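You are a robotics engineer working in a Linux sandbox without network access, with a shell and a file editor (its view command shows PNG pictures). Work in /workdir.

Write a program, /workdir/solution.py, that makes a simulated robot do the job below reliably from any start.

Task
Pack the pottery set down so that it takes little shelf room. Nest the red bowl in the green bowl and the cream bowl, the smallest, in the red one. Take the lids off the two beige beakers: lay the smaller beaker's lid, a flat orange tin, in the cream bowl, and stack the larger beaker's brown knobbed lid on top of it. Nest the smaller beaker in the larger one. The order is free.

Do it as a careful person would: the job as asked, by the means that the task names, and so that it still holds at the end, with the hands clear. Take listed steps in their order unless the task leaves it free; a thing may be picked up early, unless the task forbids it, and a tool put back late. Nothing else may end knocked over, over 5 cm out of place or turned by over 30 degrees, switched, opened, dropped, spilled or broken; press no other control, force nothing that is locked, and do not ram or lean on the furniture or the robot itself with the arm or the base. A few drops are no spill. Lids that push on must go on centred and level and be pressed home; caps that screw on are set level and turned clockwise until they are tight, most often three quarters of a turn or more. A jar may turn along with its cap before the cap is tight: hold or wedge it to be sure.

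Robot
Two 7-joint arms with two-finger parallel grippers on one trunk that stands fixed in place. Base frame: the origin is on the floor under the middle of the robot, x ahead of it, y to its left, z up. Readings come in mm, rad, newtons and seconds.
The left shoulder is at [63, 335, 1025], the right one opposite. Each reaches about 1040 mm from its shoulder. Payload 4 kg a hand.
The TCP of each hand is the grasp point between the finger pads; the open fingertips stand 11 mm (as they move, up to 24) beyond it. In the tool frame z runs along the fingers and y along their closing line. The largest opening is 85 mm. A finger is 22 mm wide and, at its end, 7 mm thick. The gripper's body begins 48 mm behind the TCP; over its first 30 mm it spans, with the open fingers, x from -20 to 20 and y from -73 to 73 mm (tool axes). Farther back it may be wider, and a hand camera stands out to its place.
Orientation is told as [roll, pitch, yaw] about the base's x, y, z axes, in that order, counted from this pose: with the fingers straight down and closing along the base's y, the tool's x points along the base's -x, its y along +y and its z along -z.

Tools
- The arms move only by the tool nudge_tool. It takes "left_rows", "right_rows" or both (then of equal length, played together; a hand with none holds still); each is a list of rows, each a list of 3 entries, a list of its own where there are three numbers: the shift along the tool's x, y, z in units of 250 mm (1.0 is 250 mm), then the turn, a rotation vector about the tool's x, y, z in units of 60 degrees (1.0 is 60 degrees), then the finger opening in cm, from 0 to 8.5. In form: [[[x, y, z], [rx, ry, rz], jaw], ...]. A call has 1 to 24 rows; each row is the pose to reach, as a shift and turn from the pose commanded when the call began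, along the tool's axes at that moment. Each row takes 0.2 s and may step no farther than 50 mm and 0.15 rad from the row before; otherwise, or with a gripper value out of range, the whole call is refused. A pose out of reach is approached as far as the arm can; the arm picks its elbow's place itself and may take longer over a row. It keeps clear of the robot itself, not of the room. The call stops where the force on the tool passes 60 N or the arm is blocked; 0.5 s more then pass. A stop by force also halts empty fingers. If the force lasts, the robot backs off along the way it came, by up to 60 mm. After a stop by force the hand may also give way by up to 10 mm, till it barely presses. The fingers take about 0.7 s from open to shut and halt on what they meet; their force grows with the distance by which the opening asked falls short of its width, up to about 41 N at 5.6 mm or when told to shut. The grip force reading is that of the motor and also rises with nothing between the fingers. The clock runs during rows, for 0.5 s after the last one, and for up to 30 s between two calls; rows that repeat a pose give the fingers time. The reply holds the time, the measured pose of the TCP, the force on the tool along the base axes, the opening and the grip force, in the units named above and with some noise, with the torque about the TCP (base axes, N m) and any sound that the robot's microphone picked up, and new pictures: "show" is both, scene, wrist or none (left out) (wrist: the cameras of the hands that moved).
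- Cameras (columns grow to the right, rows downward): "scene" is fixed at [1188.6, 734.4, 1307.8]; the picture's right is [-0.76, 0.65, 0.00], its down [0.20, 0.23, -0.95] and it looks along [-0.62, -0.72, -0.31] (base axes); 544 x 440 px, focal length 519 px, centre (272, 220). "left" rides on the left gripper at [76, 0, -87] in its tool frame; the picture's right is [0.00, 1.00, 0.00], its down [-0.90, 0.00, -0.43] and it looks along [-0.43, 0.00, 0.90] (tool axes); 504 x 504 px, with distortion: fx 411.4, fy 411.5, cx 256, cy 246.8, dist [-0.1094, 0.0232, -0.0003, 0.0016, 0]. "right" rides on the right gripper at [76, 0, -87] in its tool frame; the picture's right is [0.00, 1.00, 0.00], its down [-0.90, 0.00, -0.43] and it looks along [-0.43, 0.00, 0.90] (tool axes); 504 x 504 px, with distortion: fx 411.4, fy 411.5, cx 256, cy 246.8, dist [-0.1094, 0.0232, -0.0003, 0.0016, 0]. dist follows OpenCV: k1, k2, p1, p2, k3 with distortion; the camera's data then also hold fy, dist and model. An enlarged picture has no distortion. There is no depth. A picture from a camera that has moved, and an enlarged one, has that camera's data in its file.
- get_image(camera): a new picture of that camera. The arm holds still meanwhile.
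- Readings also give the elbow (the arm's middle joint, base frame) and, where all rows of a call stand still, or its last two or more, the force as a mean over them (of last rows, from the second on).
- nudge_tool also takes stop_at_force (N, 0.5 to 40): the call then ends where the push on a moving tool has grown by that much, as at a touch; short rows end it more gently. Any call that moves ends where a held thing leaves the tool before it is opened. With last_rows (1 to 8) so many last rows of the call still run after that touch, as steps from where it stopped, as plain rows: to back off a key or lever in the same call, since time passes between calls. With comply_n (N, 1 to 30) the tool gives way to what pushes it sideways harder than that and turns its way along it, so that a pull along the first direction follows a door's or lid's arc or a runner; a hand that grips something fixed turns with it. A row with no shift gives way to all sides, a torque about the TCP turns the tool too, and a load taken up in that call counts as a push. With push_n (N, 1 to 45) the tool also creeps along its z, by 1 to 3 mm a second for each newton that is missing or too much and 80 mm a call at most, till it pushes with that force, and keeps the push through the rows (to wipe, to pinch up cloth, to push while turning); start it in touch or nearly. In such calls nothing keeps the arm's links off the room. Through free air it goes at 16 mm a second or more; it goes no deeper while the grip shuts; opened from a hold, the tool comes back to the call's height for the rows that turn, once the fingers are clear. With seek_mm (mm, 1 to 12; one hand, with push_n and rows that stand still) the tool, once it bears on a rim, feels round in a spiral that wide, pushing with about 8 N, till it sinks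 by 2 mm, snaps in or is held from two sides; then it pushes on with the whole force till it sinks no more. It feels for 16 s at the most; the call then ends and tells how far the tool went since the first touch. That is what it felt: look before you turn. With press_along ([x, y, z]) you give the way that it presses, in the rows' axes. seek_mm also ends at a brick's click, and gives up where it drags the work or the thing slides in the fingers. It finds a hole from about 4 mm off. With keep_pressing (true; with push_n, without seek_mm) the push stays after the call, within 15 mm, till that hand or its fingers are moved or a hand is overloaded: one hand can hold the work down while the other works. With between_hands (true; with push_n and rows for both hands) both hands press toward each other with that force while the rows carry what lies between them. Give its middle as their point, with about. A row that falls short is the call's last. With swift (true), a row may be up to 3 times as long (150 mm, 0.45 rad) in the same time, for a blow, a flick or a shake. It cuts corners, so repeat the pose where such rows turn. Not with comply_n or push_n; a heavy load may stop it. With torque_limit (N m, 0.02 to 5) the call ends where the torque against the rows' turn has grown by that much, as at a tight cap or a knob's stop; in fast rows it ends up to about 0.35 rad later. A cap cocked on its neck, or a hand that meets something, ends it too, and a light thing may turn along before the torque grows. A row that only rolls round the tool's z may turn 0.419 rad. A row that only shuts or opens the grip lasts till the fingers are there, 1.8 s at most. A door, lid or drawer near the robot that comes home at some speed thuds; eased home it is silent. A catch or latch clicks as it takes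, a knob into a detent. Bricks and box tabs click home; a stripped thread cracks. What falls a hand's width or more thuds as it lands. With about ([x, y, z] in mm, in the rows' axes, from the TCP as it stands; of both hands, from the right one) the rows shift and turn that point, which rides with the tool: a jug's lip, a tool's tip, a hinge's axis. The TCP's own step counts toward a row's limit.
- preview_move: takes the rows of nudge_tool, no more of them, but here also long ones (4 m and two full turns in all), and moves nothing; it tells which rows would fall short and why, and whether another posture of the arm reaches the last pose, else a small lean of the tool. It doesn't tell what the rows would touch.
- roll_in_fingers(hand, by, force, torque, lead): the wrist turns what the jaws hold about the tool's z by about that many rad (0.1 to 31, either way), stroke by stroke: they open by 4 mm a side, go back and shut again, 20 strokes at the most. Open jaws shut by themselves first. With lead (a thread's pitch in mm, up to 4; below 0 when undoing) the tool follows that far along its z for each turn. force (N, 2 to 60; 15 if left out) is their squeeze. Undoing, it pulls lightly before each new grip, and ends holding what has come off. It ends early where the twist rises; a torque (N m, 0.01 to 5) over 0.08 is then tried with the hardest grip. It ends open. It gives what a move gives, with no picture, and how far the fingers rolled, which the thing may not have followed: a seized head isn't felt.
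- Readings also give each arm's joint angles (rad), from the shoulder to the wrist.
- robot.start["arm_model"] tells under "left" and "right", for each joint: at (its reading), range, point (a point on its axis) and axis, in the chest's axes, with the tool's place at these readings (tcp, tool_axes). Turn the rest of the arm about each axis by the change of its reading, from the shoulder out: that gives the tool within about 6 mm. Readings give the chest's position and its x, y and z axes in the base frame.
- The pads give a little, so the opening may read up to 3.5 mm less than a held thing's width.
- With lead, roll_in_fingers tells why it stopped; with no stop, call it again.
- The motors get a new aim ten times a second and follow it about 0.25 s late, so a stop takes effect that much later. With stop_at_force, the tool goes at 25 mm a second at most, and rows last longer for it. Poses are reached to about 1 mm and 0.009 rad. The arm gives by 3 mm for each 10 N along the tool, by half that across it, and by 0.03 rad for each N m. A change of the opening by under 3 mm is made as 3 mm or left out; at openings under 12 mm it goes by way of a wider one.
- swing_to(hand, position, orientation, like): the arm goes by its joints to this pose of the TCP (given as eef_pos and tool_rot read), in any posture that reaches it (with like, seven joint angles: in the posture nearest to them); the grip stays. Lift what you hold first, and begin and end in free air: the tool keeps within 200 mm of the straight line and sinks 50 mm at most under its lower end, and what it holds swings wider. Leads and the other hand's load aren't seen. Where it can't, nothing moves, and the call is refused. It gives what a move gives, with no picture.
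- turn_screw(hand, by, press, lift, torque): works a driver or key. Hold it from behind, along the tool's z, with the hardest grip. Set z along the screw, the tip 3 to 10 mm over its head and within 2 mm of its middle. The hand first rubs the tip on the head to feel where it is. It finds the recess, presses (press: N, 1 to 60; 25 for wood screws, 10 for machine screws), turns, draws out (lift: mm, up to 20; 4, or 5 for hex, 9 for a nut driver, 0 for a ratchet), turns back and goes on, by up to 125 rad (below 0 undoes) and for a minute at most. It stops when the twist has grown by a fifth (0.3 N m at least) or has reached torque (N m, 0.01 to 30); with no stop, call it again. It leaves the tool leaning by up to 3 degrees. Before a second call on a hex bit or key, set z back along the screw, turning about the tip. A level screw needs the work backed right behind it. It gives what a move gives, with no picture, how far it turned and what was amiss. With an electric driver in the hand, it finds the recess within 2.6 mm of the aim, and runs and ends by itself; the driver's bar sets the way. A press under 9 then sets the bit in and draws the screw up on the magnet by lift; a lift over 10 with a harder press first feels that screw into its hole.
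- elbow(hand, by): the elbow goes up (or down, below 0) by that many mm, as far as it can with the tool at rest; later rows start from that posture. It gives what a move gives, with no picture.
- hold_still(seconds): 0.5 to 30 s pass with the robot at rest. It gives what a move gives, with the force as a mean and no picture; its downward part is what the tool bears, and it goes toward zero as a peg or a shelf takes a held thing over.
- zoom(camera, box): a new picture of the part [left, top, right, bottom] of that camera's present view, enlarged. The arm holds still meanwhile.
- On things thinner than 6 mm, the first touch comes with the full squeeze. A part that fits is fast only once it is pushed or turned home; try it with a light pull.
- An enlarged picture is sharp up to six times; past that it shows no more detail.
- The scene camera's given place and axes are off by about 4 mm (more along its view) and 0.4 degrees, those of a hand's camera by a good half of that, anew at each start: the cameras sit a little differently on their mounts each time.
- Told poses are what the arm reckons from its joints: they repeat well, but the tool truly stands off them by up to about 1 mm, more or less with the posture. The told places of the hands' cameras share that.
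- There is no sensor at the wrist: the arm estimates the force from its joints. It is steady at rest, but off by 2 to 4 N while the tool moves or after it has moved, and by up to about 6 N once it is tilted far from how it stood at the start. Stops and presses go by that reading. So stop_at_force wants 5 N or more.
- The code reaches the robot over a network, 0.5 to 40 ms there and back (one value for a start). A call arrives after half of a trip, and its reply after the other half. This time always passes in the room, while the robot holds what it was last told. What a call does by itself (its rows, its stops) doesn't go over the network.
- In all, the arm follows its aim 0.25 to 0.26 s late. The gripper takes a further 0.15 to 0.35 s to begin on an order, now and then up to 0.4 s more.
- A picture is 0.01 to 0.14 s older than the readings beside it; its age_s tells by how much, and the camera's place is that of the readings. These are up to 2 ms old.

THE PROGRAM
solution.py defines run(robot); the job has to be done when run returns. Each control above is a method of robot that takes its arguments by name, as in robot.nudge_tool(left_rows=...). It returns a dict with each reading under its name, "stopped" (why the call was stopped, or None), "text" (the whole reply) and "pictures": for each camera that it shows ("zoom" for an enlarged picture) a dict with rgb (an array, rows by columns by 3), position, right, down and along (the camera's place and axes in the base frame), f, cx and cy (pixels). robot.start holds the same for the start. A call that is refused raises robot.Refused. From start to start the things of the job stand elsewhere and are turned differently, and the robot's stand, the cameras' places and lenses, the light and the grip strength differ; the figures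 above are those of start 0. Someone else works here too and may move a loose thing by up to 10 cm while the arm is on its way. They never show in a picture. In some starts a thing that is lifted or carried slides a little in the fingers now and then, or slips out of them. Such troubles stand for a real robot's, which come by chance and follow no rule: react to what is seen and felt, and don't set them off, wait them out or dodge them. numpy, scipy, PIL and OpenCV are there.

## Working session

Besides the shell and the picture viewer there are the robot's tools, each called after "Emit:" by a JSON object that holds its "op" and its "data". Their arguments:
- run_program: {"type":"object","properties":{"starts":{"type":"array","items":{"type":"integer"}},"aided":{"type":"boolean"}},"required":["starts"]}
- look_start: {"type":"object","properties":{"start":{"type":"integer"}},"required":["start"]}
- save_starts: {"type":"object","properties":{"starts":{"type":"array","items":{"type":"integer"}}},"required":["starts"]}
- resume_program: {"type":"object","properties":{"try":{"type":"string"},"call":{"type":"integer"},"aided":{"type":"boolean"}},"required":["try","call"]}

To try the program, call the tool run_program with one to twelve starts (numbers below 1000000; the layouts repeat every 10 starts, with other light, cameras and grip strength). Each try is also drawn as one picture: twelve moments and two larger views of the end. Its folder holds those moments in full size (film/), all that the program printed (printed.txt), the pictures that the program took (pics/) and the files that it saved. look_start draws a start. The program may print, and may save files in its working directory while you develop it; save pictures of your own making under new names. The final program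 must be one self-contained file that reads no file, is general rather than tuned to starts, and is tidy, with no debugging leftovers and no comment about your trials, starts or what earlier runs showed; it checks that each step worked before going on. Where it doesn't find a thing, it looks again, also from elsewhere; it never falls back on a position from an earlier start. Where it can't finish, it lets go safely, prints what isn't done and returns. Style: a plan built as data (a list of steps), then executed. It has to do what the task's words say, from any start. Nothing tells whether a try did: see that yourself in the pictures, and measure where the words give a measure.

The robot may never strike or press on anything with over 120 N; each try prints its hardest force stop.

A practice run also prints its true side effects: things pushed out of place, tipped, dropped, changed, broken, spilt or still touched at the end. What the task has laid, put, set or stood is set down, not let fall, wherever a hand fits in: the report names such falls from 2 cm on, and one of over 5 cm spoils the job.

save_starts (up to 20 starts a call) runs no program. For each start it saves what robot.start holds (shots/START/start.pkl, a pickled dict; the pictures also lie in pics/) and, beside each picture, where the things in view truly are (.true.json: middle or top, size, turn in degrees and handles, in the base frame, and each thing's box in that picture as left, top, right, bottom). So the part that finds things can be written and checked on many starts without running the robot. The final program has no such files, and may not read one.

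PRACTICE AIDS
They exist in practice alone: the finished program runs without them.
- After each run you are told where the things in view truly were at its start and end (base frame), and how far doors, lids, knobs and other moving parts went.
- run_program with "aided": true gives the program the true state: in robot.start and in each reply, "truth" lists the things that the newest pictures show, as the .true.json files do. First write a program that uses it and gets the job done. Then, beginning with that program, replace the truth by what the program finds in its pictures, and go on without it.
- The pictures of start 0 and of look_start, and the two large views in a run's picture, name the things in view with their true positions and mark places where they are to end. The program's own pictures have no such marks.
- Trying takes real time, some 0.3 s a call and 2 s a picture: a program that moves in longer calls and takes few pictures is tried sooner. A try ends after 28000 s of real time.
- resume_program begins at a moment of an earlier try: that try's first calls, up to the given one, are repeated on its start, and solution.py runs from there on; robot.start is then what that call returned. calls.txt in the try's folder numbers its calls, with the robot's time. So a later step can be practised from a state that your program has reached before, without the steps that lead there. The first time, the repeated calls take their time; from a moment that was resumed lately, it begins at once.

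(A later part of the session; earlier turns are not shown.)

```bash
cd /workdir/dev; cat src/c_scene.py src/d_hand.py
```

```text
# ----------------------------------------------------------------------------------------------
# What stands where
# ----------------------------------------------------------------------------------------------

def near(foot, reach, levels, step=3):
    """Foot places within reach of this one in plan, at these heights over it."""
    offsets = np.arange(-reach, reach + 1, step)
    return foot + lattice(offsets, offsets, levels)


def search(view, name, levels):
    """Sighting of a piece anywhere in the picture, its foot at about one of the levels."""
    middle = view.origin + view.axes[2] * (levels[0] - view.origin[2]) / view.axes[2, 2]
    feet = near(middle * [1, 1, 0], 420, levels, step=5)
    sighting = find_standing(view, name, feet[np.hypot(feet[:, 0], feet[:, 1]) < REACH])
    if sighting and sighting.merit > 0.7 and levels[0] - 18 < sighting.place.foot[2] < levels[-1] + 15:
        return sighting
    return None


def table_level(views):
    """Height of the table, from how large the bowls look; None if none shows whole."""
    levels = views[0].origin[2] + np.arange(-800, -300, 20)
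    sightings = (search(view, name, levels) for view in views for name in ("green", "red", "cream"))
    whole = [sighting.place.foot[2] for sighting in sightings if sighting and sighting.merit > 0.85]
    return float(np.median(whole)) if whole else None


def resting_axes(name):
    return slanted(*lattice(TIPS[name], np.arange(0, 360, 15)).T)


class Scene:
    """The places of the pieces that stand, kept up from the pictures."""

    def __init__(self):
        self.table = None
        self.places = {}
        self.homes = []         # where pieces have stood: the table lies between, and is clear there

    def pile(self, name):
        """The pieces that stand in one pile with this one, itself included, from the lowest up."""
        foot = self.places[name].foot
        names = [n for n, place in self.places.items() if apart(place.foot, foot) < 28]
        return sorted(names, key=lambda n: self.places[n].foot[2] - SHAPES[n].radius / 2)

    def above(self, name):
        pile = self.pile(name)
        return pile[pile.index(name) + 1:]

    def posts(self, skip=()):
        """The pieces as upright cylinders (x, y, top, radius)."""
        posts = []
        for name, place in self.places.items():
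            if name not in skip:
                sag = math.sin(math.radians(place.tilt))
                posts += [(*(place.at(z) + r * sag * UP), r) for r, z in SHAPES[name].outline]
        return np.reshape(posts, (-1, 4))

    def top(self, name):
        return self.places[name].at(SHAPES[name].height)

    def seat(self, step):
        """Where the step's piece is to end."""
        return Place(self.places[step.onto].foot + SEATS[step.piece, step.onto] * UP)

    def is_done(self, step):
        if not {step.piece, step.onto} <= set(self.places):
            return False
        place, seat = self.places[step.piece], self.seat(step).foot
        return apart(place.foot, seat) < 14 and -10 < place.foot[2] - seat[2] < step.slack and place.tilt < 16

    def over_table(self, point):
        hull = cv2.convexHull(np.float32(self.homes))
        return cv2.pointPolygonTest(hull, (float(point[0]), float(point[1])), True) > -15

    def free_spots(self, name, here):
        """Places on the table, between where the pieces have stood, with room for this piece; the nearest first."""
        posts, spots = self.posts([name]), []
        for part, (a, b) in itertools.product((0, 1, 0.5, 0.25, 0.75), itertools.combinations(self.homes, 2)):
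            spot = np.array([*(a + part * (b - a)), self.table])
            room = np.min(np.linalg.norm(posts[:, :2] - spot[:2], axis=1) - posts[:, 3], initial=1e3)
            if room > SHAPES[name].radius + 35 and all(apart(spot, other) > 50 for other in spots):
                spots.append(spot)
        return [Place(spot) for spot in sorted(spots, key=lambda spot: apart(spot, here))]

    def note(self, name, place):
        self.places[name] = place
        if all(apart(place.foot, home) > 30 for home in self.homes):
            self.homes.append(place.foot[:2].copy())

    def levels(self, name):
        return self.table + np.arange(0, SHAPES[name].highest + 1, 12)

    def bearer(self, views, piece, place, onto):
        """Where in plan `onto` is if it bears the piece there: if hidden by its height, else by its rim."""
        seat = SEATS[piece, onto]
        foot = place.foot - seat * UP
        if seat >= SHAPES[onto].height:
            return foot[:2] if -19 < foot[2] - self.table < (15 if onto in BEAKERS.values() else 45) else None
        sightings = []
        feet = near(foot, 15, (6, 0, -6, -12, -18))
        for view in map(copy.deepcopy, views):
            view.hide_rings(place, SHAPES[piece].outline[-1:], 0)
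            sightings.append(find_standing(view, onto, feet[feet[:, 2] > self.table - 8], covered=True))
        best = best_of(sightings)
        return best.place.foot[:2] if best and best.merit > 0.45 else None

    def resting_place(self, views, name, sighting):
        """Where on its line of sight a piece stands; from afar its size tells the height only roughly."""
        level = sighting.place.foot[2] - self.table
        if name == "lid" and level > 35:
            packed = sighting.at_level(self.table + sum(SEATS[step.piece, step.onto] for step in PLAN[:4]))
            if self.bearer(views, "tin", Place(packed.foot - SEATS["lid", "tin"] * UP), "cream") is not None:
                return packed
        if name in BEAKERS and level > SEATS[name, BEAKERS[name]] - 19:
            return sighting.at_level(self.table + SEATS[name, BEAKERS[name]])
        return sighting.at_level(self.table) if level < 3 else sighting.place

    def locate(self, views, name):
        """The place of an uncovered piece, standing or tipped over; None if it does not show."""
        sighting = best_of(search(view, name, self.levels(name)) for view in views)
        if name in TIPS and (not sighting or sighting.place.tilt > 6):
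            middles = near([550, 0, self.table], 700, (LYING,), step=7)
            tipped = find_tipped(views, name, middles[np.hypot(*middles.T[:2]) < REACH], resting_axes(name))
            if tipped and tipped.is_tipped:
                return tipped
        return sighting and self.resting_place(views, name, sighting)

    def find_all(self, views):
        """{name: place}, each pile from its top down. A covered piece is taken to sit in its seat."""
        found, bearers = {}, {}
        for name in ("lid", "tin", "cream", "red", "green", "small", "large"):
            place = found.get(name) or self.locate(views, name)
            if place is None:
                continue
            found[name] = place
            for onto in [below for above, below in SEATS if above == name and below not in found]:
                spot = self.bearer(views, name, found[name], onto)
                if spot is not None:
                    found[onto], bearers[name] = Place(np.r_[spot, found[name].foot[2] - SEATS[name, onto]]), onto
                    break
        for name in reversed(bearers.values()):
            below = bearers.get(name)
            found[name].foot[2] = found[below].foot[2] + SEATS[name, below] if below else self.table
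        return found

    def read_survey(self, views):
        """Find all pieces anew; a place that was known more exactly is kept if it still holds."""
        self.table = self.table or table_level(views)
        if self.table is None:
            return
        found = self.find_all(views)
        unmoved = {name for name, old in self.places.items() if name in found and not old.is_tipped
                   and apart(old.foot, found[name].foot) < 10 and abs(old.foot[2] - found[name].foot[2]) < 12}
        unmoved |= {name for name in self.places if name not in found and unmoved & set(self.above(name))}
        self.places = {name: self.places[name] for name in unmoved}
        for name in set(found) - unmoved:
            self.note(name, found[name])

    def update(self, view, name):
        """Find a piece again in a close picture; what bears it has moved along. Tell whether it showed."""
        if self.places[name].is_tipped and name in TIPS and self.update_tipped(view, name):
            return True
        old, pile = self.places[name].foot, self.pile(name)
        whole = view.share(self.top(name), SHAPES[name].radius) > 0.65
        sighting = find_standing(view, name, near(old, 15, (-12, -6, 0, 6, 12) if whole else (0,)))
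        if not sighting or sighting.match < 0.75:
            wider = find_standing(view, name, near(old, 124, (0,), step=4))
            sighting = best_of([sighting, wider if wider and wider.merit > 0.45 else None])
        if sighting is None:
            return False
        shift = sighting.place.foot - old
        if norm(shift) > 8 and abs(shift[2]) < 15:
            for other in pile:
                self.note(other, Place(self.places[other].foot + shift * [1, 1, 0], self.places[other].axis))
        self.note(name, sighting.place)
        if whole and pile == [name] and SHAPES[name].grip == "rim" and norm(shift) < 8 and sighting.match > 0.9:
            self.refine_table(sighting.place.foot[2])
        return True

    def update_tipped(self, view, name):
        old, axes = self.places[name], resting_axes(name)
        middles = near(old.at(SHAPES[name].height / 2), 12, (0,), 4)
        place = find_tipped([view], name, middles, axes[axes @ old.axis > math.cos(math.radians(20))])
        if place:
            self.note(name, place)
        return bool(place)

    def refine_table(self, level):
        """Take in the level at which a lone piece was seen to stand."""
        if abs(level - self.table) < 12:
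            self.table += (level - self.table) / 2
            for name in set(self.places) & {"green", "large"}:
                self.places[name].foot[2] = self.table

    def is_gone(self, view, name):
        """Whether the picture plainly shows that the rim of a piece is not where it was."""
        if view.share(self.top(name), SHAPES[name].radius) < 0.2:
            return False
        return rim_scores(view, LOOKS[name], Place(near(self.places[name].foot, 9, (0,)))).max() < 0.33


# ----------------------------------------------------------------------------------------------
# One arm
# ----------------------------------------------------------------------------------------------

class Hand:
    """Moves one arm along poses (TCP, tool axes) of the base frame."""
    TOUCH = 7               # N

    def __init__(self, robot, name):
        self.robot, self.name, self.reading = robot, name, robot.start
        self.jaw = 85.0
        self.holding = None     # name of the held piece
        self.held = None        # its place in the tool frame
        self.gripped = None     # the same, as it was when the fingers shut
        self.camera_offset = self.colour_cast = None
        self.last_look = None   # (view, pose)
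        model = robot.start["arm_model"][name]
        chest = np.array(robot.start["chest axes"]).T
        points = np.array(model["point"]) @ chest.T + robot.start["chest position"]
        self.shoulder = points[1]
        self.span = norm(points[3] - points[1]) + norm(points[5] - points[3]) - 11
        self.wrist = norm(np.subtract(model["tcp"], model["point"][5]))
        self.wrist_limit = math.degrees(model["range"][5][1]) - 5
        self.side = 1 if name == "left" else -1

    @property
    def pose(self):
        axes = Rotation.from_euler("xyz", self.reading[self.name + "_tool_rot"]).as_matrix()
        return np.array(self.reading[self.name + "_eef_pos"]), axes @ FINGERS_DOWN

    @property
    def width(self):
        return self.reading[self.name + "_grip_width"]

    @property
    def is_wound(self):
        """Whether the upper arm has rolled far from the plain posture."""
        return abs(self.reading[self.name + "_joint angles"][2]) > 1.0

    def toward(self, point):
        return bearing(np.asarray(point) - self.shoulder)

    def heading(self, tcp, axes):
        """Bearing of the tool's x, counted so that it never jumps within the wrist's range."""
        return self.toward(tcp) + wrap(bearing(axes[:, 0]) - self.toward(tcp))

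    def can_roll(self, tcp, axes):
        return abs(self.heading(tcp, axes) - self.toward(tcp)) <= 135

    def spare_reach(self, tcp, axes):
        """How much farther the wrist could go; below 0 the pose is out of reach."""
        arm = tcp - self.wrist * axes[:, 2] - self.shoulder
        bend = math.degrees(math.acos(np.clip(unit(arm) @ axes[:, 2], -1, 1)))
        slack = math.degrees(math.acos(min(1.0, norm(arm) / (self.span + 11))))
        return min(self.span - norm(arm), norm(arm) - 300,
                   5 * (self.wrist_limit - bend + 1.1 * slack))

    def eased(self, tcp, axes):
        """The pose, with the tool leaning outward as far as it takes to reach it."""
        across = np.cross(tcp - self.shoulder, UP)
        for lean in range(0, 60, 2):
            leaning = turn(across, lean) @ axes
            if self.spare_reach(tcp, leaning) >= 0:
                return tcp, leaning
        return tcp, axes

    def _call(self, control, **arguments):
        try:
            self.reading = control(**arguments)
        except self.robot.Refused as refusal:
            raise Trouble(f"the {self.name} arm refused: {refusal}") from refusal
        return self.reading["stopped"]

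    def _nudge(self, rows, **options):
        stopped = self._call(self.robot.nudge_tool, **{self.name + "_rows": rows}, **options)
        if self.holding and ("left the tool" in (stopped or "") or self.width < 1.5):
            label, self.holding = SHAPES[self.holding].label, None
            raise Trouble(f"the {label} slipped out of the fingers")
        return stopped

    def follow(self, poses, pace=40.0, feel=False):
        """Go through the poses at `pace` mm a row. With `feel`, stop at a touch and return True."""
        track = [self.pose, *poses]
        spins = [Rotation.from_matrix(a[1].T @ b[1]).as_rotvec() for a, b in zip(track, track[1:])]
        costs = [max(norm(b[0] - a[0]) / pace, norm(spin) / 0.12, 1e-6)
                 for a, b, spin in zip(track, track[1:], spins)]
        marks = np.r_[0, np.cumsum(costs)]
        aims = []
        for mark in np.linspace(0, marks[-1], math.ceil(marks[-1]) + 1)[1:]:
            k = min(np.searchsorted(marks, mark), len(costs)) - 1
            part = (mark - marks[k]) / costs[k]
            aims.append((track[k][0] + part * (track[k + 1][0] - track[k][0]),
                         track[k][1] @ Rotation.from_rotvec(part * spins[k]).as_matrix()))
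        options = {"stop_at_force": self.TOUCH} if feel else {}
        aims += aims[-1:] * int(pace // 20)         # time to come to rest
        for first in range(0, len(aims), 24):
            tcp, axes = self.pose
            batch = aims[first:first + 24]
            rows = [[(axes.T @ (p - tcp) / 250).tolist(),
                     (Rotation.from_matrix(axes.T @ a).as_rotvec(degrees=True) / 60).tolist(),
                     self.jaw / 10] for p, a in batch]
            stopped = self._nudge(rows, **options)
            tcp, axes = self.pose
            short, twist = norm(tcp - batch[-1][0]), Rotation.from_matrix(axes.T @ batch[-1][1]).magnitude()
            if feel and (stopped or 4 < short < 15):
                return True
            if stopped or short > 10 or twist > 0.06:
                raise Trouble(f"the {self.name} hand did not get there ({stopped or 'out of reach'})")
        return False

    def shift(self, by, pace=20.0, feel=False):
        tcp, axes = self.pose
        return self.follow([self.eased(tcp + by, axes)], pace, feel)

    def set_jaw(self, opening):
        self.jaw = float(np.clip(opening, 0, 85))
        self._nudge([[[0, 0, 0], [0, 0, 0], self.jaw / 10]] * 3)
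        return self.width

    def let_go(self, opening):
        self.holding = None
        self.set_jaw(opening)

    def unwind(self, tcp, axes):
        """Swing through free air to a pose, in the plain elbow-up posture."""
        like = [-self.side * math.radians(self.toward(tcp)), 0.2, 0.0, 1.2, 0.0, 1.2, 0.0]
        angles = Rotation.from_matrix(axes @ FINGERS_DOWN).as_euler("xyz")
        self._call(self.robot.swing_to, hand=self.name, position=tcp.tolist(),
                   orientation=angles.tolist(), like=like)

    def hold(self, name, place):
        self.holding = name
        self.held = self.gripped = place.seen_from(self.pose)

    def held_place(self, pose=None):
        return self.held.carried_by(pose or self.pose)

    def discs(self, pose):
        if self.holding:
            return discs_of(pose, self.width, SHAPES[self.holding], self.held_place(pose))
        return discs_of(pose, self.jaw)

    def look(self):
        """A view from this hand, with the fingers and their piece blanked out; the hold is measured anew."""
        picture, pose = self.robot.get_image(camera=self.name)["pictures"][self.name], self.pose
        if self.camera_offset is None:
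            self.camera_offset = camera_offset(View(picture), pose)
            self.colour_cast = colour_cast(View(picture, pose[1] @ self.camera_offset), pose)
        view = View(picture, pose[1] @ self.camera_offset, self.colour_cast)
        view.hide_fingers(pose, self.width)
        if self.holding:
            sighting = find_held(view, self.holding, pose, self.gripped.carried_by(pose), self.held_place())
            if sighting:
                self.held = sighting.place.seen_from(pose)
            view.hide_rings(self.held_place(), SHAPES[self.holding].outline, 2)
        self.last_look = view, pose
        return view

    def would_see(self, pose, points):
        """The share of the points that the camera would see from a pose, past fingers and piece."""
        view, (tcp, axes) = self.last_look
        return view.read(tcp + (points[None] - pose[0]) @ pose[1] @ axes.T)[1].mean()


# ----------------------------------------------------------------------------------------------
# Grips, clearance and routes
# ----------------------------------------------------------------------------------------------

@dataclass
class Grip:
    """The TCP and the tool's axes against an upright piece's foot, the fingers leaning along x."""
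    offset: np.ndarray
    axes: np.ndarray
    cost: float = 0.0

    def pose(self, place, yaw):
        spin = turn_onto(UP, place.axis) @ turn(UP, yaw)
        return place.foot + spin @ self.offset, spin @ self.axes


def make_grip(offset, axes, cost=0.0):
    back = turn(UP, -bearing(axes[:, 2]))
    return Grip(back @ offset, back @ axes, cost)


def grips_for(shape, max_pitch):
    """The ways to take a piece; a leaning hand reaches farther and grips with its lower corner."""
    for pitch in np.arange(5 if shape.grip == "pinch" else 0, max_pitch + 1, 5):
        pad = np.array([-min(7, pitch / 4), 0, fingertip(shape.width)])
        if shape.grip == "pinch":
            axes = pitched(pitch)
            yield make_grip((shape.height - shape.depth) * UP - axes @ pad, axes, pitch / 10)
            continue
        (knee, knee_height), (rim, height) = shape.outline[-2:]
        wall = pitched(math.degrees(math.atan2(rim - knee, height - knee_height)))
        spot = np.array([shape.width / 2 - rim, 0, height]) + shape.depth * wall[:, 2]
        for roll in (90, -90):
            axes = wall @ turn(UP, roll) @ turn([0, 1, 0], pitch)
            yield make_grip(spot - axes @ pad, axes, pitch / 10)


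def lying_grips():
    """The ways to take the smaller beaker when it lies on its side: across its belly, or from end to end."""
    for height, pitch, roll in itertools.product((36, 22, 50), range(45, 140, 15), (0, 180)):
        axes = pitched(pitch) @ turn(UP, roll)
        yield make_grip(height * UP - 6 * axes[:, 2], axes, abs(pitch - 65) / 30 + roll / 90 + abs(height - 36) / 4)
    for roll in (90, -90):
        axes = pitched(90) @ turn(UP, roll)
        yield make_grip(35 * UP - 24 * axes[:, 2], axes, 4)


def hand_balls(opening):
    """The hand as balls (x, y, z, radius) in the tool frame; the first two are the fingertips."""
    tip, half = fingertip(opening), opening / 2
    pairs = [(half + 5, tip - 10, 10), (half + 7, tip - 28, 12), (half + 18, tip - 48, 16),
             (half / 2 + 36, -60, 18)]
    balls = [(0, s * y, z, r) for y, z, r in pairs for s in (1, -1)]
    balls += [(0, 0, -80, 34), (0, 0, -125, 42), (-38, 0, -105, 20), (86, 0, -101, 23),
              (62, 25, -155, 26), (62, -25, -155, 26)]
    return np.array(balls + [(0, 0, -z, 48) for z in (185, 245, 305)], float)


def discs_of(pose, opening, shape=None, place=None):
    """Hand and held piece as level discs (x, y, lowest z, radius)."""
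    tcp, axes = pose
    balls = hand_balls(opening)
    discs = np.c_[tcp + balls[:, :3] @ axes.T, balls[:, 3]]
    discs[:, 2] -= balls[:, 3]
    if shape is None:
        return discs
    sag = math.sin(math.radians(place.tilt))
    rings = list(shape.outline)
    rings += [((a[0] + b[0]) / 2, (a[1] + b[1]) / 2) for a, b in zip(rings, rings[1:])]
    return np.vstack([discs, [(*(place.at(z) - r * sag * UP), r) for r, z in rings]])


def lowest_tip(pose, opening):
    """Height of the lowest corner of the fingers."""
    return discs_of(pose, opening)[:2, 2].min() - 3.3 * abs(pose[1][2, 0])


def overlap(discs, posts, margin):
    """How far the discs must rise to clear the posts (x, y, top, radius) within margin of them."""
    if not len(posts):
        return -1e3
    gap = np.linalg.norm(discs[:, None, :2] - posts[None, :, :2], axis=2)
    near = gap < discs[:, None, 3] + posts[None, :, 3] + margin
    return float(np.where(near, posts[None, :, 2] - discs[:, None, 2], -1e3).max())


def blend(hand, start, end, part):
    """Tool axes part of the way from one pose to another, turning about the vertical."""
    swing = hand.heading(*end) - hand.heading(*start)
    first = turn(UP, part * swing) @ start[1]
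    last = turn(UP, (part - 1) * swing) @ end[1]
    rest = Rotation.from_matrix(first.T @ last).as_rotvec()
    return first @ Rotation.from_rotvec(part * rest).as_matrix()
```

```bash
cd /workdir/dev; cat src/e_job.py
```

```text
# ----------------------------------------------------------------------------------------------
# Choosing routes, hands and grips
# ----------------------------------------------------------------------------------------------

def route(scene, hand, goal, via):
    """(poses, length) from here to the goal; a piece is carried as low as what stands near allows."""
    start = hand.pose
    corners = np.array([start[0][:2], *via, goal[0][:2]])
    marks = np.r_[0, np.cumsum(np.linalg.norm(np.diff(corners, axis=0), axis=1) + 1e-6)]
    swing = abs(hand.heading(*goal) - hand.heading(*start))
    parts = np.linspace(0, 1, 2 + int(marks[-1] / 15 + swing / 8 + 8 * norm(goal[1][:, 2] - start[1][:, 2])))
    floor = (scene.table or 0) + (25 if hand.holding else 150)
    least = 0 if hand.holding else min(start[0][2], goal[0][2])
    posts, poses = scene.posts(), []
    for part in parts:
        plan = [np.interp(part * marks[-1], marks, corners[:, k]) for k in (0, 1)]
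        pose = np.array([*plan, 0.0]), blend(hand, start, goal, part)
        discs = hand.discs(pose)
        pose[0][2] = max(least, floor - discs[:, 2].min(), overlap(discs, posts, 22) + 10)
        poses.append(pose)
    heights = np.array([pose[0][2] for pose in poses])
    heights[0], heights[-1] = max(heights[0], start[0][2]), max(heights[-1], goal[0][2])
    ramp = np.abs(parts[:, None] - parts[None, :]) * marks[-1] * 0.8
    for pose, height in zip(poses, (heights[None, :] - ramp).max(axis=1)):
        pose[0][2] = height
    return poses, marks[-1]


def best_route(scene, hand, goal):
    """Poses to the goal or, with a piece, to the lowest free height over it; round things rather than over."""
    start, vias = hand.pose[0], [()]
    if hand.holding and apart(start, goal[0]) > 120:
        across = unit(np.cross(goal[0] - start, UP))
        carried = hand.held_place().foot - start
        for part, aside in itertools.product((0.3, 0.5, 0.7), (-120, -80, -40, 40, 80, 120)):
            via = start + part * (goal[0] - start) + aside * across
            if scene.over_table(via + carried):
                vias.append((via[:2],))
    routes = [route(scene, hand, goal, via) for via in vias]
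    poses, _ = min(routes, key=lambda r: np.mean([tcp[2] for tcp, _ in r[0]]) + 0.12 * r[1])
    rise = [(start + part * (poses[0][0] - start), poses[0][1]) for part in (0.33, 0.67)]
    return [hand.eased(*pose) for pose in rise + poses + ([] if hand.holding else [goal])]


def free_yaws(scene, hand, grip, name, place, opening, skip, rise):
    """{yaw: cost} of the ways round a piece from which the hand reaches it freely."""
    posts, yaws = scene.posts(skip), {}
    for aside in range(-180, 180, 10) if place.is_tipped else range(-100, 101, 10):
        yaw = hand.toward(place.foot) + aside
        tcp, axes = grip.pose(place, yaw)
        spare = min(hand.spare_reach(tcp + rise * UP, axes), hand.spare_reach(tcp - 40 * axes[:, 2], axes) + 10)
        if spare < 0 or not hand.can_roll(tcp, axes):
            continue
        discs = np.vstack([discs_of((tcp - back * axes[:, 2], axes), opening) for back in (0, 45)])
        if overlap(discs, posts, 3) < 0 and discs[:, 2].min() > scene.table + 3:
            tight = sum(overlap(discs, posts, margin) > -8 for margin in (10, 20, 35))
            awkward = 3 * (1 + axes[2, 2] + abs(axes[2, 1])) if place.is_tipped else abs(aside) / 40
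            yaws[yaw] = awkward + 2 * tight + max(0, 20 - spare) / 10
    if name == "small" and not place.is_tipped:     # the beakers are not quite round: leave room to turn
        return {yaw: cost + 4 * sum(all(abs(yaw + by - other) > 1 for other in yaws) for by in (-20, 20))
                for yaw, cost in yaws.items()}
    return yaws


def yaws_to_take(scene, hand, grip, name, place=None):
    """Free yaws for taking a piece from where it is, or from another place."""
    skip = [name] if place else scene.pile(name)
    return free_yaws(scene, hand, grip, name, place or scene.places[name], SHAPES[name].opening, skip, 15)


def yaws_to_put(scene, hand, grip, name, place, onto=None):
    skip = [name] + (scene.pile(onto) if onto else [])
    rise = np.clip(scene.top(onto)[2] - place.foot[2] + 10, 10, 60) if onto else 10
    return free_yaws(scene, hand, grip, name, place, SHAPES[name].width + (25 if place.is_tipped else 16), skip, rise)


@dataclass
class Way:
    """How a piece is taken."""
    cost: float
    hand: Hand
    grip: Grip
    yaw: float


def best_way(scene, hands, name, target, step=None, start=None, tried=()):
    """The best way to take a piece such that it can be put on the target, unlike those tried before."""
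    lying = name == "small" and (start or scene.places[name]).is_tipped
    grips = lying_grips() if lying else grips_for(SHAPES[name], step.max_pitch if step else 60)
    ways = []
    for hand, grip in itertools.product(hands, grips):
        take = yaws_to_take(scene, hand, grip, name, start)
        put = take and yaws_to_put(scene, hand, grip, name, target, step and step.onto)
        if put:
            for yaw, way in itertools.product(take, tried):
                take[yaw] += way.hand is hand and abs(wrap(way.yaw - yaw)) < 25
            yaw = min(take, key=take.get)
            ways.append(Way(take[yaw] + min(put.values()) + grip.cost, hand, grip, yaw))
    return min(ways, key=lambda way: way.cost, default=None)


def best_halt(scene, hands, name, halts, step, tried):
    """(halt, way) to the best of these (halt, next place); None if none can be reached and left."""
    options = []
    for halt, target in halts:
        way = best_way(scene, hands, name, halt, tried=tried)
        onward = way and (best_way(scene, hands, name, target, step, halt) if target else way)
        if onward:
            distance = apart(scene.places[name].foot, halt.foot) + apart(halt.foot, (target or halt).foot)
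            options.append((way.cost + 2 * onward.cost + distance / 150, halt, way))
    return min(options, key=lambda option: option[0])[1:] if options else None


def plan_halt(scene, hands, name, step, tried):
    """(halt, way) to stand a piece on the table; with a step, such that the step can be done from there.

    A tipped piece that cannot be stood up as it lies is first laid down another way round.
    """
    place, half = scene.places[name], SHAPES[name].height / 2
    spots = scene.free_spots(name, place.foot)
    choice = best_halt(scene, hands, name, [(spot, step and scene.seat(step)) for spot in spots[:10]], step, tried)
    if not choice and place.is_tipped:
        level = place.at(half)[2] - scene.table
        halts = [(Place(spot.at(level) - half * axis, axis), spot)
                 for spot in spots[:4] for axis in slanted(place.tilt, [-130, -80, 80, 130])]
        choice = best_halt(scene, hands, name, halts, None, tried)
    if not choice:
        raise Trouble(f"there is no way to carry the {SHAPES[name].label}")
    return choice


def level_grip(hand):
    """The grip as it now is, turned so that the held piece is upright."""
    axes = turn_onto(hand.held_place().axis, UP) @ hand.pose[1]
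    return make_grip(-axes @ hand.held.foot, axes)


def side_of_bowl(hand, axes):
    """The way that a flatter side of the held bowl faces; on a corner the jaws stay farther open."""
    return bearing(axes[:, 1]) + (BOWL_SIDE / 2 if hand.width > 6.2 else 0)


def put_pose(hand, place, heading):
    """The pose that puts the held piece in a place, the closing line at that bearing round its axis."""
    grip = level_grip(hand)
    return grip.pose(place, heading - bearing(grip.axes[:, 1]))


def peek_pose(scene, hand, name, heading, distance):
    """A pose beside the named piece, at about that heading, from which the camera sees it past the held one."""
    top, posts = scene.top(name), scene.posts()
    rim = top + SHAPES[name].radius * spokes(UP, 24)
    options = []
    for twist, way in itertools.product((0, -30, 30, -60, 60, -90, 90), spokes(UP, 18)):
        foot = top + distance * (way + UP / 7)
        pose = put_pose(hand, Place(foot), heading + twist)
        if twist == 0 or hand.can_roll(*pose):
            worth = min(hand.would_see(pose, rim), 0.6) + 2 * scene.over_table(foot)
            cost = (abs(twist) / 400 + apart(pose[0], hand.pose[0]) / 1200 + max(-hand.spare_reach(*pose), 0) / 200
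                    + max(overlap(hand.discs(pose), posts, 22) + 10, 0) / 150)
            options.append((cost - worth, pose))
    return min(options, key=lambda option: option[0])[1]


def lookout(hands, point):
    """(hand, pose) that looks down on a point from close by, as steeply as it can."""
    hand = min(hands, key=lambda hand: apart(hand.shoulder, point))
    for pitch in range(25, 66, 5):
        axes = pitched(pitch, hand.toward(point))
        tcp = point - axes @ [-25, 0, 165]
        if hand.spare_reach(tcp, axes) >= 0:
            break
    return hand, (tcp, axes)


def high_lookouts(hands, ahead, pitch, asides):
    return [(hand, (hand.shoulder + [ahead, aside * hand.side, 255], pitched(pitch)))
            for hand in hands for aside in asides]


# ----------------------------------------------------------------------------------------------
# The job
# ----------------------------------------------------------------------------------------------

class Packer:
    """Carries out the steps of the plan."""
    ROUNDS = 24             # steps, repeats included

    def __init__(self, robot):
        self.hands = [Hand(robot, "left"), Hand(robot, "right")]
        self.scene = Scene()
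        self.tried = {name: [] for name in SHAPES}      # the ways in which each piece was approached
        self.sides = {}         # the way that a flatter side of a bowl is thought to face

    # ---- moving about ----

    def travel(self, hand, goal):
        for other in self.hands:
            if other is not hand:
                self.park(other)
        if not hand.holding:
            if hand.is_wound and hand.pose[0][2] > hand.shoulder[2] + 140:
                hand.unwind(*hand.pose)
            goal = goal[0] + max(0, overlap(hand.discs(goal), self.scene.posts(), 15) + 10) * UP, goal[1]
        hand.follow(best_route(self.scene, hand, goal), 30 if hand.holding else 45)

    def park(self, hand):
        spot = hand.shoulder + [380, 150 * hand.side, 155]
        if norm(hand.pose[0] - spot) > 20:
            hand.follow(best_route(self.scene, hand, (spot, pitched(5))), 45)

    # ---- looking ----

    def survey(self):
        """Find all pieces from high up; for what is missing, look again from close by and from elsewhere."""
        scene, views = self.scene, []
        spots = {name: scene.top(name) for name in scene.places}

        def tipped():
            return [name for name, place in scene.places.items() if place.is_tipped]

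        def close_lookouts():
            spots.update({name: scene.top(name) for name in scene.places})
            wanted = tipped()
            if len(scene.places) < len(SHAPES):     # it may have been there before, or be inside another
                wanted += [name for name in spots
                           if name not in scene.places or (SHAPES[name].grip == "rim" and not scene.above(name))]
            return [lookout(self.hands, spots[name]) for name in wanted]

        for stage, lookouts in enumerate((lambda: high_lookouts(self.hands, 520, 36, (120, -170)), close_lookouts,
                                          lambda: high_lookouts(self.hands, 600, 48, (280, -20, -300)))):
            for hand, pose in lookouts():
                hand.jaw = 85
                with contextlib.suppress(Trouble):      # a view from short of the lookout serves too
                    self.travel(hand, pose)
                views.append(hand.look())
            scene.read_survey(views)
            if len(scene.places) == len(SHAPES) and (stage > 0 or not tipped()):
                return

    def find_again(self, view, name):
        if not self.scene.update(view, name):
            raise Trouble(f"the {SHAPES[name].label} is not where it was")

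    def check(self, view, step):
        """Measure how the piece of a step sits, and that what is to bear it is there."""
        self.find_again(view, step.piece)
        spot = self.scene.bearer([view], step.piece, self.scene.places[step.piece], step.onto)
        if spot is None:
            raise Trouble(f"the {SHAPES[step.onto].label} does not show under the {SHAPES[step.piece].label}")
        if SHAPES[step.onto].grip == "rim":
            self.scene.note(step.onto, Place(np.r_[spot, self.scene.places[step.onto].foot[2]]))

    def inspect(self, step):
        hand, pose = lookout(self.hands, self.scene.top(step.piece))
        hand.jaw = 85
        self.travel(hand, pose)
        self.check(hand.look(), step)

    # ---- taking ----

    def take(self, way, name):
        """Grip a piece and lift it a little, watching on the way in that it stays where it is."""
        scene, hand, shape = self.scene, way.hand, SHAPES[name]
        self.tried[name].append(way)
        lying = name == "small" and scene.places[name].is_tipped
        hand.jaw = 85 if lying else shape.opening
        for back, leeway in ((110, 18), (40, 8), (0, 6)):
            place = scene.places[name]
            tcp, axes = way.grip.pose(place, way.yaw)
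            if shape.grip == "rim" and scene.pile(name)[:-1]:       # keep clear of the rim below
                gap = lowest_tip((tcp, axes), shape.width) - scene.top(scene.pile(name)[-2])[2]
                tcp = tcp + np.clip(3 - gap, 0, 6) * UP
            pose = tcp - back * axes[:, 2], axes
            if back > 50:
                self.travel(hand, pose)
            elif back:
                hand.follow([pose])
            elif hand.follow([(tcp - 35 * axes[:, 2], axes), pose], 10, feel=True):
                raise Trouble(f"the fingers met something at the {shape.label}")
            if not scene.update(hand.look(), name) and back:
                raise Trouble(f"the {shape.label} is not where it was")
            if apart(scene.top(name), place.at(shape.height)) > leeway:
                raise Trouble(f"the {shape.label} has moved")
        width = hand.set_jaw(0)
        if name == "small" and not lying:
            width = self.find_narrow_side(way, width)
        if not max(shape.width - 6, 1.5) < width < shape.width + (20 if lying else 11):
            raise Trouble(f"missed the {shape.label} (the jaws read {width:.0f} mm)")
        del scene.places[name]
        hand.hold(name, place)
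        hand.shift(14 * UP, 10)
        hand.look()

    def find_narrow_side(self, way, width):
        """Grip the smaller beaker anew, turned a little, until the pads lie on its narrow sides."""
        hand, place = way.hand, Place(self.scene.places["small"].foot)
        free = yaws_to_take(self.scene, hand, way.grip, "small")

        def regrip(yaw):
            hand.set_jaw(SHAPES["small"].opening)
            hand.follow([way.grip.pose(place, yaw)], 10)
            return hand.set_jaw(0)

        tried = {way.yaw: width}
        for yaw in (way.yaw + 20, way.yaw - 20):
            if width > 57.5 and any(abs(yaw - other) < 6 for other in free):
                tried[yaw] = width = regrip(yaw)
        best = min(tried, key=tried.get)
        return width if width < tried[best] + 0.5 else regrip(best)

    # ---- putting ----

    def best_heading(self, hand, place, onto=None):
        """Bearing of the closing line at which to put the held piece down; bowls go in side on side."""
        name, grip = hand.holding, level_grip(hand)
        yaws = yaws_to_put(self.scene, hand, grip, name, place, onto)
        if not yaws:
            raise Trouble(f"the hand cannot put the {SHAPES[name].label} there as it holds it")
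        for yaw in yaws:
            if onto in self.sides and SHAPES[name].grip == "rim":
                off = yaw + side_of_bowl(hand, grip.axes) - self.sides[onto]
                yaws[yaw] += abs(wrap(off, BOWL_SIDE)) / 5
            if onto and apart(hand.held_place().foot, place.foot) < 28:
                yaws[yaw] += abs(wrap(yaw - bearing(hand.pose[1][:, 2]))) / 25
        return min(yaws, key=yaws.get) + bearing(grip.axes[:, 1])

    def bring(self, hand, step):
        """Carry the held piece over its seat, looking at the seat on the way; return the heading."""
        scene = self.scene
        heading = self.best_heading(hand, scene.seat(step), step.onto)
        if apart(hand.held_place().foot, scene.seat(step).foot) < 28:
            if abs(wrap(heading - bearing(hand.pose[1][:, 1]))) < 40:
                return heading
        for distance in (85, 120, 170):
            planned = scene.seat(step)
            self.travel(hand, peek_pose(scene, hand, step.onto, heading, distance))
            found = scene.update(hand.look(), step.onto)
            if found and apart(scene.seat(step).foot, planned.foot) < 15:
                self.travel(hand, put_pose(hand, scene.seat(step), heading))
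                hand.look()
                return heading
            heading = self.best_heading(hand, scene.seat(step), step.onto)
        raise Trouble(f"the {SHAPES[step.onto].label} is not where it was")

    def lower(self, hand, step, heading):
        """Let the held piece down into its seat, by feel, as far as there is room for the fingers."""
        scene = self.scene
        vessel = [name for name in scene.pile(step.onto) if SHAPES[name].grip == "rim"][-1:]
        for twist in step.twists:
            seat = scene.seat(step)
            tcp, axes = put_pose(hand, seat, heading + twist)
            short = max(scene.top(step.onto)[2] + step.finger_gap - lowest_tip((tcp, axes), hand.width), -3)
            heights = np.linspace(hand.pose[0][2], tcp[2] + short, 5)
            poses = [hand.eased(np.r_[tcp[:2], z], axes) for z in heights]
            hand.follow(poses[:1], 10)
            hand.follow(poses[1:], 5, feel=True)
            view = hand.look()
            if any(scene.is_gone(view, name) for name in vessel):
                raise Trouble(f"the {SHAPES[step.onto].label} is not where it was")
            place = hand.held_place()
            if apart(place.foot, seat.foot) < 10 and place.foot[2] < seat.foot[2] + short + 12 and place.tilt < 12:
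                return
            hand.shift(8 * UP, 5)
        raise Trouble(f"the {SHAPES[step.piece].label} does not go into its seat")

    def release(self, hand, place, opening):
        """Open, draw the hand back and return its view of the piece."""
        self.scene.note(hand.holding, place)
        hand.let_go(opening)
        along = hand.pose[1][:, 2]
        hand.shift(22 * unit(UP - along), 8)
        hand.jaw = 85
        hand.shift(15 * UP - 75 * along, 30)
        return hand.look()

    def put(self, hand, step):
        self.lower(hand, step, self.bring(hand, step))
        if SHAPES[step.piece].grip == "rim":
            self.sides[step.piece] = side_of_bowl(hand, hand.pose[1])
        room = 6 if step.finger_gap < 0 else 14
        self.check(self.release(hand, self.scene.seat(step), hand.width + room), step)

    def set_down(self, hand, spot):
        """Put the held piece on the table."""
        name, (tcp, axes) = hand.holding, put_pose(hand, spot, self.best_heading(hand, spot))
        self.travel(hand, (tcp, axes))
        hand.look()
        tcp = tcp + spot.foot - hand.held_place((tcp, axes)).foot
        hand.follow([hand.eased(tcp + 15 * UP, axes)], 20)
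        hand.follow([(tcp - 4 * UP, axes)], 5, feel=True)
        self.find_again(self.release(hand, spot, hand.width + 25), name)

    # ---- steps ----

    def advance(self, step):
        """Do the step or, where that cannot be done in one go, the next move toward it."""
        scene = self.scene
        blocking = [name for name in scene.above(step.piece) + scene.above(step.onto) if name != step.piece]
        direct = not blocking and not scene.places[step.piece].is_tipped
        way = direct and best_way(scene, self.hands, step.piece, scene.seat(step), step, tried=self.tried[step.piece])
        if way:
            stuck = step.onto in scene.pile(step.piece) and SHAPES[step.piece].grip == "rim"
            self.take(way, step.piece)
            if stuck:       # it stayed high, so its corners lay on the sides of the other
                self.sides[step.onto] = side_of_bowl(way.hand, way.hand.pose[1]) + BOWL_SIDE / 2
            self.put(way.hand, step)
        else:
            name = scene.pile(blocking[0])[-1] if blocking else step.piece
            spot, way = plan_halt(scene, self.hands, name, None if blocking else step, self.tried[name])
            self.take(way, name)
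            self.set_down(way.hand, spot)

    def free_hands(self):
        """Stand a held piece on the table, and draw low hands up."""
        for hand in self.hands:
            if hand.holding:
                spot = next((spot for spot in self.scene.free_spots(hand.holding, hand.held_place().foot)
                             if yaws_to_put(self.scene, hand, level_grip(hand), hand.holding, spot)), None)
                if spot is None:
                    raise Trouble(f"there is no room to put the {SHAPES[hand.holding].label} down")
                self.set_down(hand, spot)
            elif self.scene.table and hand.pose[0][2] < self.scene.table + 170:
                if hand.jaw < hand.width - 1:
                    hand.let_go(hand.width + 10)
                hand.shift(25 * UP - 30 * hand.pose[1][:, 2])

    def start_afresh(self):
        """Empty the hands and find out how things stand."""
        scene = self.scene
        self.free_hands()
        known = dict(scene.places)
        self.survey()
        for step in PLAN:
            if {step.piece, step.onto} <= set(scene.places) and scene.places[step.piece] is not known.get(step.piece):
                if step.onto in scene.pile(step.piece) and not scene.above(step.piece):
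                    self.inspect(step)

    def next_step(self):
        """The first step that is not done, whose pieces are in sight and whose base is in its place."""
        undone = [step for step in PLAN if not self.scene.is_done(step)]
        return next((step for step in undone if {step.piece, step.onto} <= set(self.scene.places)
                     and all(step.onto != other.piece for other in undone)), None)

    def work(self):
        for hand in self.hands:
            hand.unwind(hand.shoulder + [400, 0, 230], pitched(30))
        unsure = True
        for _ in range(self.ROUNDS):
            try:
                if unsure:
                    self.start_afresh()
                if self.next_step():
                    unsure = False
                    self.advance(self.next_step())
                    continue
                for step in PLAN:
                    if self.scene.is_done(step) and not self.scene.above(step.piece):
                        self.inspect(step)
                if all(map(self.scene.is_done, PLAN)) or (unsure and not self.next_step()):
                    return
                unsure = not self.next_step()
            except Trouble as trouble:
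                print(f"Looking again: {trouble}.")
                unsure = True

    def finish(self):
        """Leave nothing in the hands and take them clear."""
        self.free_hands()
        for hand in self.hands:
            self.park(hand)


def run(robot):
    packer = Packer(robot)
    for part in (packer.work, packer.finish):
        try:
            part()
        except Trouble as trouble:
            print(f"Stopped: {trouble}.")
    undone = [str(step) for step in PLAN if not packer.scene.is_done(step)]
    print("Not done: " + "; ".join(undone) + "." if undone else "The set is packed.")
```

```bash
cd /workdir/dev; cat src/x_log.py src/x_tip.py t3.py t2.py ed.py; ls; ls ../runs
```

```text
import pickle, traceback
LOG = []; TRUTH = {}; MOVES = []
import io, builtins
OUT = io.StringIO()
def print(*a, **k): builtins.print(*a, **k, file=OUT)
def tkey(t):
    n = t['name']; m = max(t['size'])
    if n.startswith('tin of'): return 'tin'
    if 'teapot lid' in n: return 'lid'
    if 'beaker' in n: return 'large' if m > 85 else 'small'
    if 'bowl' in n: return 'green' if m > 125 else 'red' if m > 115 else 'cream'
    return n
def _i(v): return ','.join(str(int(round(x))) for x in v)
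def _err(n, p):
    return p.at(SHAPES[n].height/2) - TRUTH[n]['centre'] if n in LOG[-1]['now'] else np.zeros(3)
_look = Hand.look
def look(self):
    before = self.holding and self.held_place()
    view = _look(self); rep = self.robot.last
    now = {tkey(t): t for t in rep.get('truth', []) if 'size' in t}; TRUTH.update(now)
    pic = dict(rep['pictures'][self.name]); pic['rgb'] = cv2.imencode('.png', pic['rgb'])[1]
    import sys
    LOG.append(dict(kind=sys._getframe(1).f_code.co_name, hand=self.name, pic=pic, now=now, truth=dict(TRUTH), pose=self.pose, width=self.width, holding=self.holding, off=self.pose[1] @ self.camera_offset,
                    held=self.holding and (self.held.foot, self.held.axis), gripped=self.holding and (self.gripped.foot, self.gripped.axis), table=P[0].scene.table,
                    places={k: (v.foot.copy(), v.axis.copy()) for k, v in P[0].scene.places.items()}, t=self.reading.get('time_s')))
    if self.holding:
        p = self.held_place(); e = _err(self.holding, p); d = p.foot - before.foot
        if norm(d) < 1e-6: print(f' #{len(LOG)-1} held {self.holding} NOT FOUND')
        elif (norm(e) > 6 and norm(d) > 2) or norm(d) > 15: print(f' #{len(LOG)-1} held {self.holding} d {_i(d)} tilt {p.tilt:.0f} err {_i(e)} w {self.width}')
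    return view
Hand.look = look
_update = Scene.update
def update(self, view, name):
    old = self.places[name]; ok = _update(self, view, name); p = self.places[name]; e = _err(name, p)
    sh = view.share(old.at(SHAPES[name].height), SHAPES[name].radius)
    if LOG[-1]['kind'] == 'bring' and sh < 0.3: print(f' #{len(LOG)-1} peek share {sh:.2f}')
    if not ok: print(f' #{len(LOG)-1} {LOG[-1]["kind"]} {name} NOT FOUND')
    elif norm(e) > 4.5 or norm(p.foot-old.foot) > 14 or p.tilt > 8: print(f' #{len(LOG)-1} {LOG[-1]["kind"]} {name} d {_i(p.foot-old.foot)} tilt {p.tilt:.0f} err {_i(e)}')
    return ok
Scene.update = update
_survey = Scene.read_survey
def read_survey(self, views):
    _survey(self, views)
    bad = {n: _i(p.at(SHAPES[n].height/2) - TRUTH[n]['centre']) for n, p in self.places.items() if n in TRUTH and norm(p.at(SHAPES[n].height/2) - TRUTH[n]['centre']) > 7}
    if bad or len(self.places) < 7 or abs(self.table-850) > 4: print(f' #{len(LOG)-1} survey table {self.table} missing {set(SHAPES)-set(self.places)} bad {bad}')
Scene.read_survey = read_survey
_check = Packer.check
def check(self, view, step):
    _check(self, view, step); d = self.scene.places[step.piece].foot - self.scene.seat(step).foot
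    if not self.scene.is_done(step) or norm(d) > 5: print(f' #{len(LOG)-1} check {step.piece} {_i(d)} done {self.scene.is_done(step)}')
Packer.check = check
_take = Packer.take
def take(self, way, name):
    print(f'{name}:{way.hand.name[0]}{way.grip.cost*10:.0f}', end=' '); _take(self, way, name)
Packer.take = take
P = []; _init = Packer.__init__
class Proxy:
    def __init__(self, r): self.r = r
    def __getattr__(self, k): return getattr(self.r, k)
    def nudge_tool(self, **kw):
        r = self.r.nudge_tool(**kw); h = 'left' if 'left_rows' in kw else 'right'
        import sys
        fr = sys._getframe(3); who = []
        while fr and len(who) < 4: who.append(fr.f_code.co_name); fr = fr.f_back
        MOVES.append(dict(n=len(LOG), who='<'.join(who), hand=h, kw=kw, **{k.replace(h + '_', ''): v for k, v in r.items() if k not in ('pictures', 'truth') and not k.startswith('left' if h == 'right' else 'right')})); return r
    def get_image(self, **kw):
        self.last = self.r.get_image(**kw); return self.last
def init(self, robot): _init(self, Proxy(robot)); P.append(self)
Packer.__init__ = init
_run = run
def run(robot):
    try: _run(robot)
    except Exception: print(traceback.format_exc()[-500:])
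    pickle.dump(LOG, open('log.pkl', 'wb')); pickle.dump(MOVES, open('moves.pkl', 'wb'))

    text = OUT.getvalue(); open('all.txt', 'w').write(text)
    builtins.print(text if len(text) < 900 else text[:600] + ' ... ' + text[-250:])


_put = Packer.put; TIPPED = {}; RNG = []
def put(self, hand, step):
    if not RNG:
        RNG.append(np.random.default_rng(int(LOG[0]['pic']['rgb'].sum())))
        TIPPED[['red', 'cream'][RNG[0].integers(2)]] = 1; TIPPED['small'] = 1
    rng, n, sc = RNG[0], step.piece, self.scene
    if not TIPPED.pop(n, 0): return _put(self, hand, step)
    half = SHAPES[n].height / 2; here = hand.held_place().foot; seat = sc.seat(step).foot
    def lying(tilt, level):
        ax = slanted(tilt, rng.uniform(0, 360)); mid = here + rng.uniform(0, 1) * (seat - here) + rng.normal(size=3) * 50; mid[2] = sc.table + level
        posts = sc.posts([n]); room = np.min(np.linalg.norm(posts[:, :2] - mid[:2], axis=1) - posts[:, 3])
        return Place(mid - half * ax, ax) if room > SHAPES[n].radius + 14 and 620 < mid[0] < 860 else None
    for _ in range(400):
        p = lying(rng.choice([75, 95]), 35) if n == 'small' else lying(50, 43)
        if p and yaws_to_put(sc, hand, level_grip(hand), n, p): break
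    else: print('no tip'); return _put(self, hand, step)
    self.set_down(hand, p); print(f'\nTIP {n} {_i(p.at(half))} az {bearing(p.axis):.0f}')
    if n == 'small' and rng.uniform() < 0.6:
        self.start_afresh(); az = rng.uniform(0, 360)
        for _ in range(60):
            p = lying(sc.places[n].tilt, 33)
            way = p and best_way(sc, self.hands, n, p)
            if way:
                self.take(way, n); self.set_down(way.hand, p); print(f'\nTURNED {_i(p.at(half))} az {bearing(p.axis):.0f}'); break
    sc.places.pop(n)
    raise Trouble('tip test')
Packer.put = put
_ph = plan_halt
def plan_halt(scene, hands, name, step, tried):
    h, w = _ph(scene, hands, name, step, tried); p = scene.places[name]
    print(f"[{'turn' if h.is_tipped else 'halt'} tilt {p.tilt:.0f}/{TRUTH[name]['tilt']} az {bearing(p.axis):.0f} p{np.degrees(np.arccos(-w.grip.axes[2,2])):.0f}]", end=' '); return h, w
"""single-view and tracking accuracy of the tipped finder on all logged views"""
from sh import *
import glob,os,multiprocessing as mp
cv2.setNumThreads(1)
def job(a):
    r,n,idx=a; L=load(r); sc=S.Scene(); sc.table=850.; T=L[idx[0]]['truth'][n]; c=np.array(T['centre']); h=S.SHAPES[n].height/2
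    V={i:view(L[i])[0] for i in idx}; V={i:v for i,v in V.items() if v.share(c,30)>0.6}
    sv=[i for i in V if L[i]['kind']=='survey'][:10]
    mids=S.near(np.r_[c[:2]+[2,3],850],60,(S.LYING,),7)
    ref=S.find_tipped([V[i] for i in sv],n,mids,S.resting_axes(n)) if sv else None
    if not ref: return f'{r} {n} {c} tilt {T["tilt"]} NOREF {sv}'
    out=f'{r[:3]}/{r[9:]} {n} true {T["tilt"]} ref {ref.tilt:.0f} az {S.bearing(ref.axis):.0f} err {np.round(ref.at(h)-c)} |'
    for i in sv+[i for i in V if L[i]['kind']!='survey'][:9]:
        if L[i]['kind']=='survey': p=S.find_tipped([V[i]],n,mids,S.resting_axes(n))
        else:
            sc.places[n]=ref; p=sc.update_tipped(V[i],n) and sc.places[n]
        if not p: out+=f' {L[i]["kind"][0]}{i}:LOST'; continue
        ang=np.degrees(np.arccos(np.clip(p.axis@ref.axis,-1,1))); d=S.norm(p.at(h)-c)
        out+=f' {L[i]["kind"][0]}{i}:'+('FLIP' if ang>60 else f'{d:.0f}mm{ang:.0f}')
    return out
if __name__=='__main__':
    jobs=[]
    for a in sys.argv[1:]:
        for p in sorted(glob.glob(f'/workdir/runs/{a}*/log.pkl')):
            L=pickle.load(open(p,'rb')); g={}
            for i,e in enumerate(L):
                for n in S.TIPS:
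                    if n in e['now'] and e['now'][n]['tilt']>25 and e['holding']!=n: g.setdefault((n,*np.round(np.array(e['now'][n]['centre'])/4)),[]).append(i)
            jobs+=[(p.split('/')[3],k[0],idx) for k,idx in g.items() if len(idx)>2]
    with mp.Pool(2) as P:
        for o in P.imap(job,jobs): print(o,flush=True)
"""planning coverage for tipped pieces"""
from sh import *
import time,types,sys
st=pickle.load(open('/workdir/shots/6/start.pkl','rb')); R=types.SimpleNamespace(start=st)
hands=[S.Hand(R,'left'),S.Hand(R,'right')]
def trial(run,i,n,mid,tilt,b):
    e=load.c.setdefault(run,load(run))[i] if run not in load.c else load.c[run][i]
    sc=scene(load.c[run][5])
    for k,(f,a) in e['places'].items(): sc.note(k,S.Place(f,a))
    ax=S.slanted(tilt,b); sc.note(n,S.Place(np.array(mid,float)-S.SHAPES[n].height/2*ax,ax))
    step=[s for s in S.PLAN if s.piece==n][0]; t=time.time()
    try:
        h,w=S.plan_halt(sc,hands,n,step,[]); p=w.grip.pose(sc.places[n],w.yaw)
        return f"{'TURN' if h.is_tipped else 'up'} {w.hand.name[0]} p{np.degrees(np.arccos(-w.grip.axes[2,2])):.0f}{'c' if w.grip.axes[2,0]<0 else ''} lean{np.degrees(np.arccos(-p[1][2,2])):.0f} d{S.apart(h.foot,mid):.0f} {time.time()-t:.0f}s"
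    except S.Trouble: return 'NONE %.0fs'%(time.time()-t)
load.c={}
for run,i,n,mid,tilt in (('023_start76',48,'small',(704,83,880),97),('024_start103',48,'small',(708,-352,880),97),('023_start76',48,'small',(870,60,880),97),('024_start110',32,'cream',(707,-163,889),50),('024_start110',32,'cream',(820,250,889),50)):
    print(run,n,mid,' | '.join(f'{b}: '+trial(run,i,n,mid,tilt,b) for b in range(-150,181,60)),flush=True)
def sub(p,*pairs):
    s=open('/workdir/dev/src/'+p).read()
    for a,b in pairs:
        if isinstance(a,tuple):
            i=s.index(a[0]); j=s.index(a[1],i); s=s[:i]+b+s[j:]
        else:
            assert s.count(a)==1,(p,a,s.count(a)); s=s.replace(a,b)
    open('/workdir/dev/src/'+p,'w').write(s)
base.py
build.sh
cal.pkl
d1.py
d2.py
d3.py
d4.py
d5.py
d6.py
d7.py
d8.py
e1.py
e2.py
e3.py
e4.py
e5.py
e6.py
e7.py
e8.py
e9.py
ed.py
ev.py
lg.py
mont.py
ms.py
mv.py
obs.pkl
old_aided.py
old_job.py
oor.py
pure.py
sh.py
src
src_v1
t1.py
t2.py
t3.py
v0.py
v1.py
v10.py
v2.py
v3.py
v4.py
v5.py
v6.py
v7.py
v8.py
v9.py
002_start0
003_start0
004_start0
005_start0
006_start0
007_start0
008_start0
009_start0
009_start2
010_start0
011_start0
011_start5
012_start1
012_start2
012_start3
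012_start4
012_start6
012_start7
012_start8
012_start9
013_start0
013_start1
014_start0
014_start1
015_start0
015_start2
015_start3
015_start4
015_start5
015_start6
015_start7
015_start8
015_start9
016_start9
017_start10
017_start11
017_start12
017_start13
017_start14
017_start15
017_start16
017_start17
017_start18
017_start19
022_start10
022_start15
022_start32
022_start47
022_start52
022_start55
022_start69
022_start71
022_start80
022_start81
022_start92
022_start96
023_start23
023_start34
023_start35
023_start48
023_start49
023_start62
023_start70
023_start71
023_start76
023_start77
023_start88
023_start91
024_start100
024_start101
024_start102
024_start103
024_start104
024_start105
024_start106
024_start107
024_start108
024_start109
024_start110
024_start111
025_start102
025_start103
025_start110
025_start76
```

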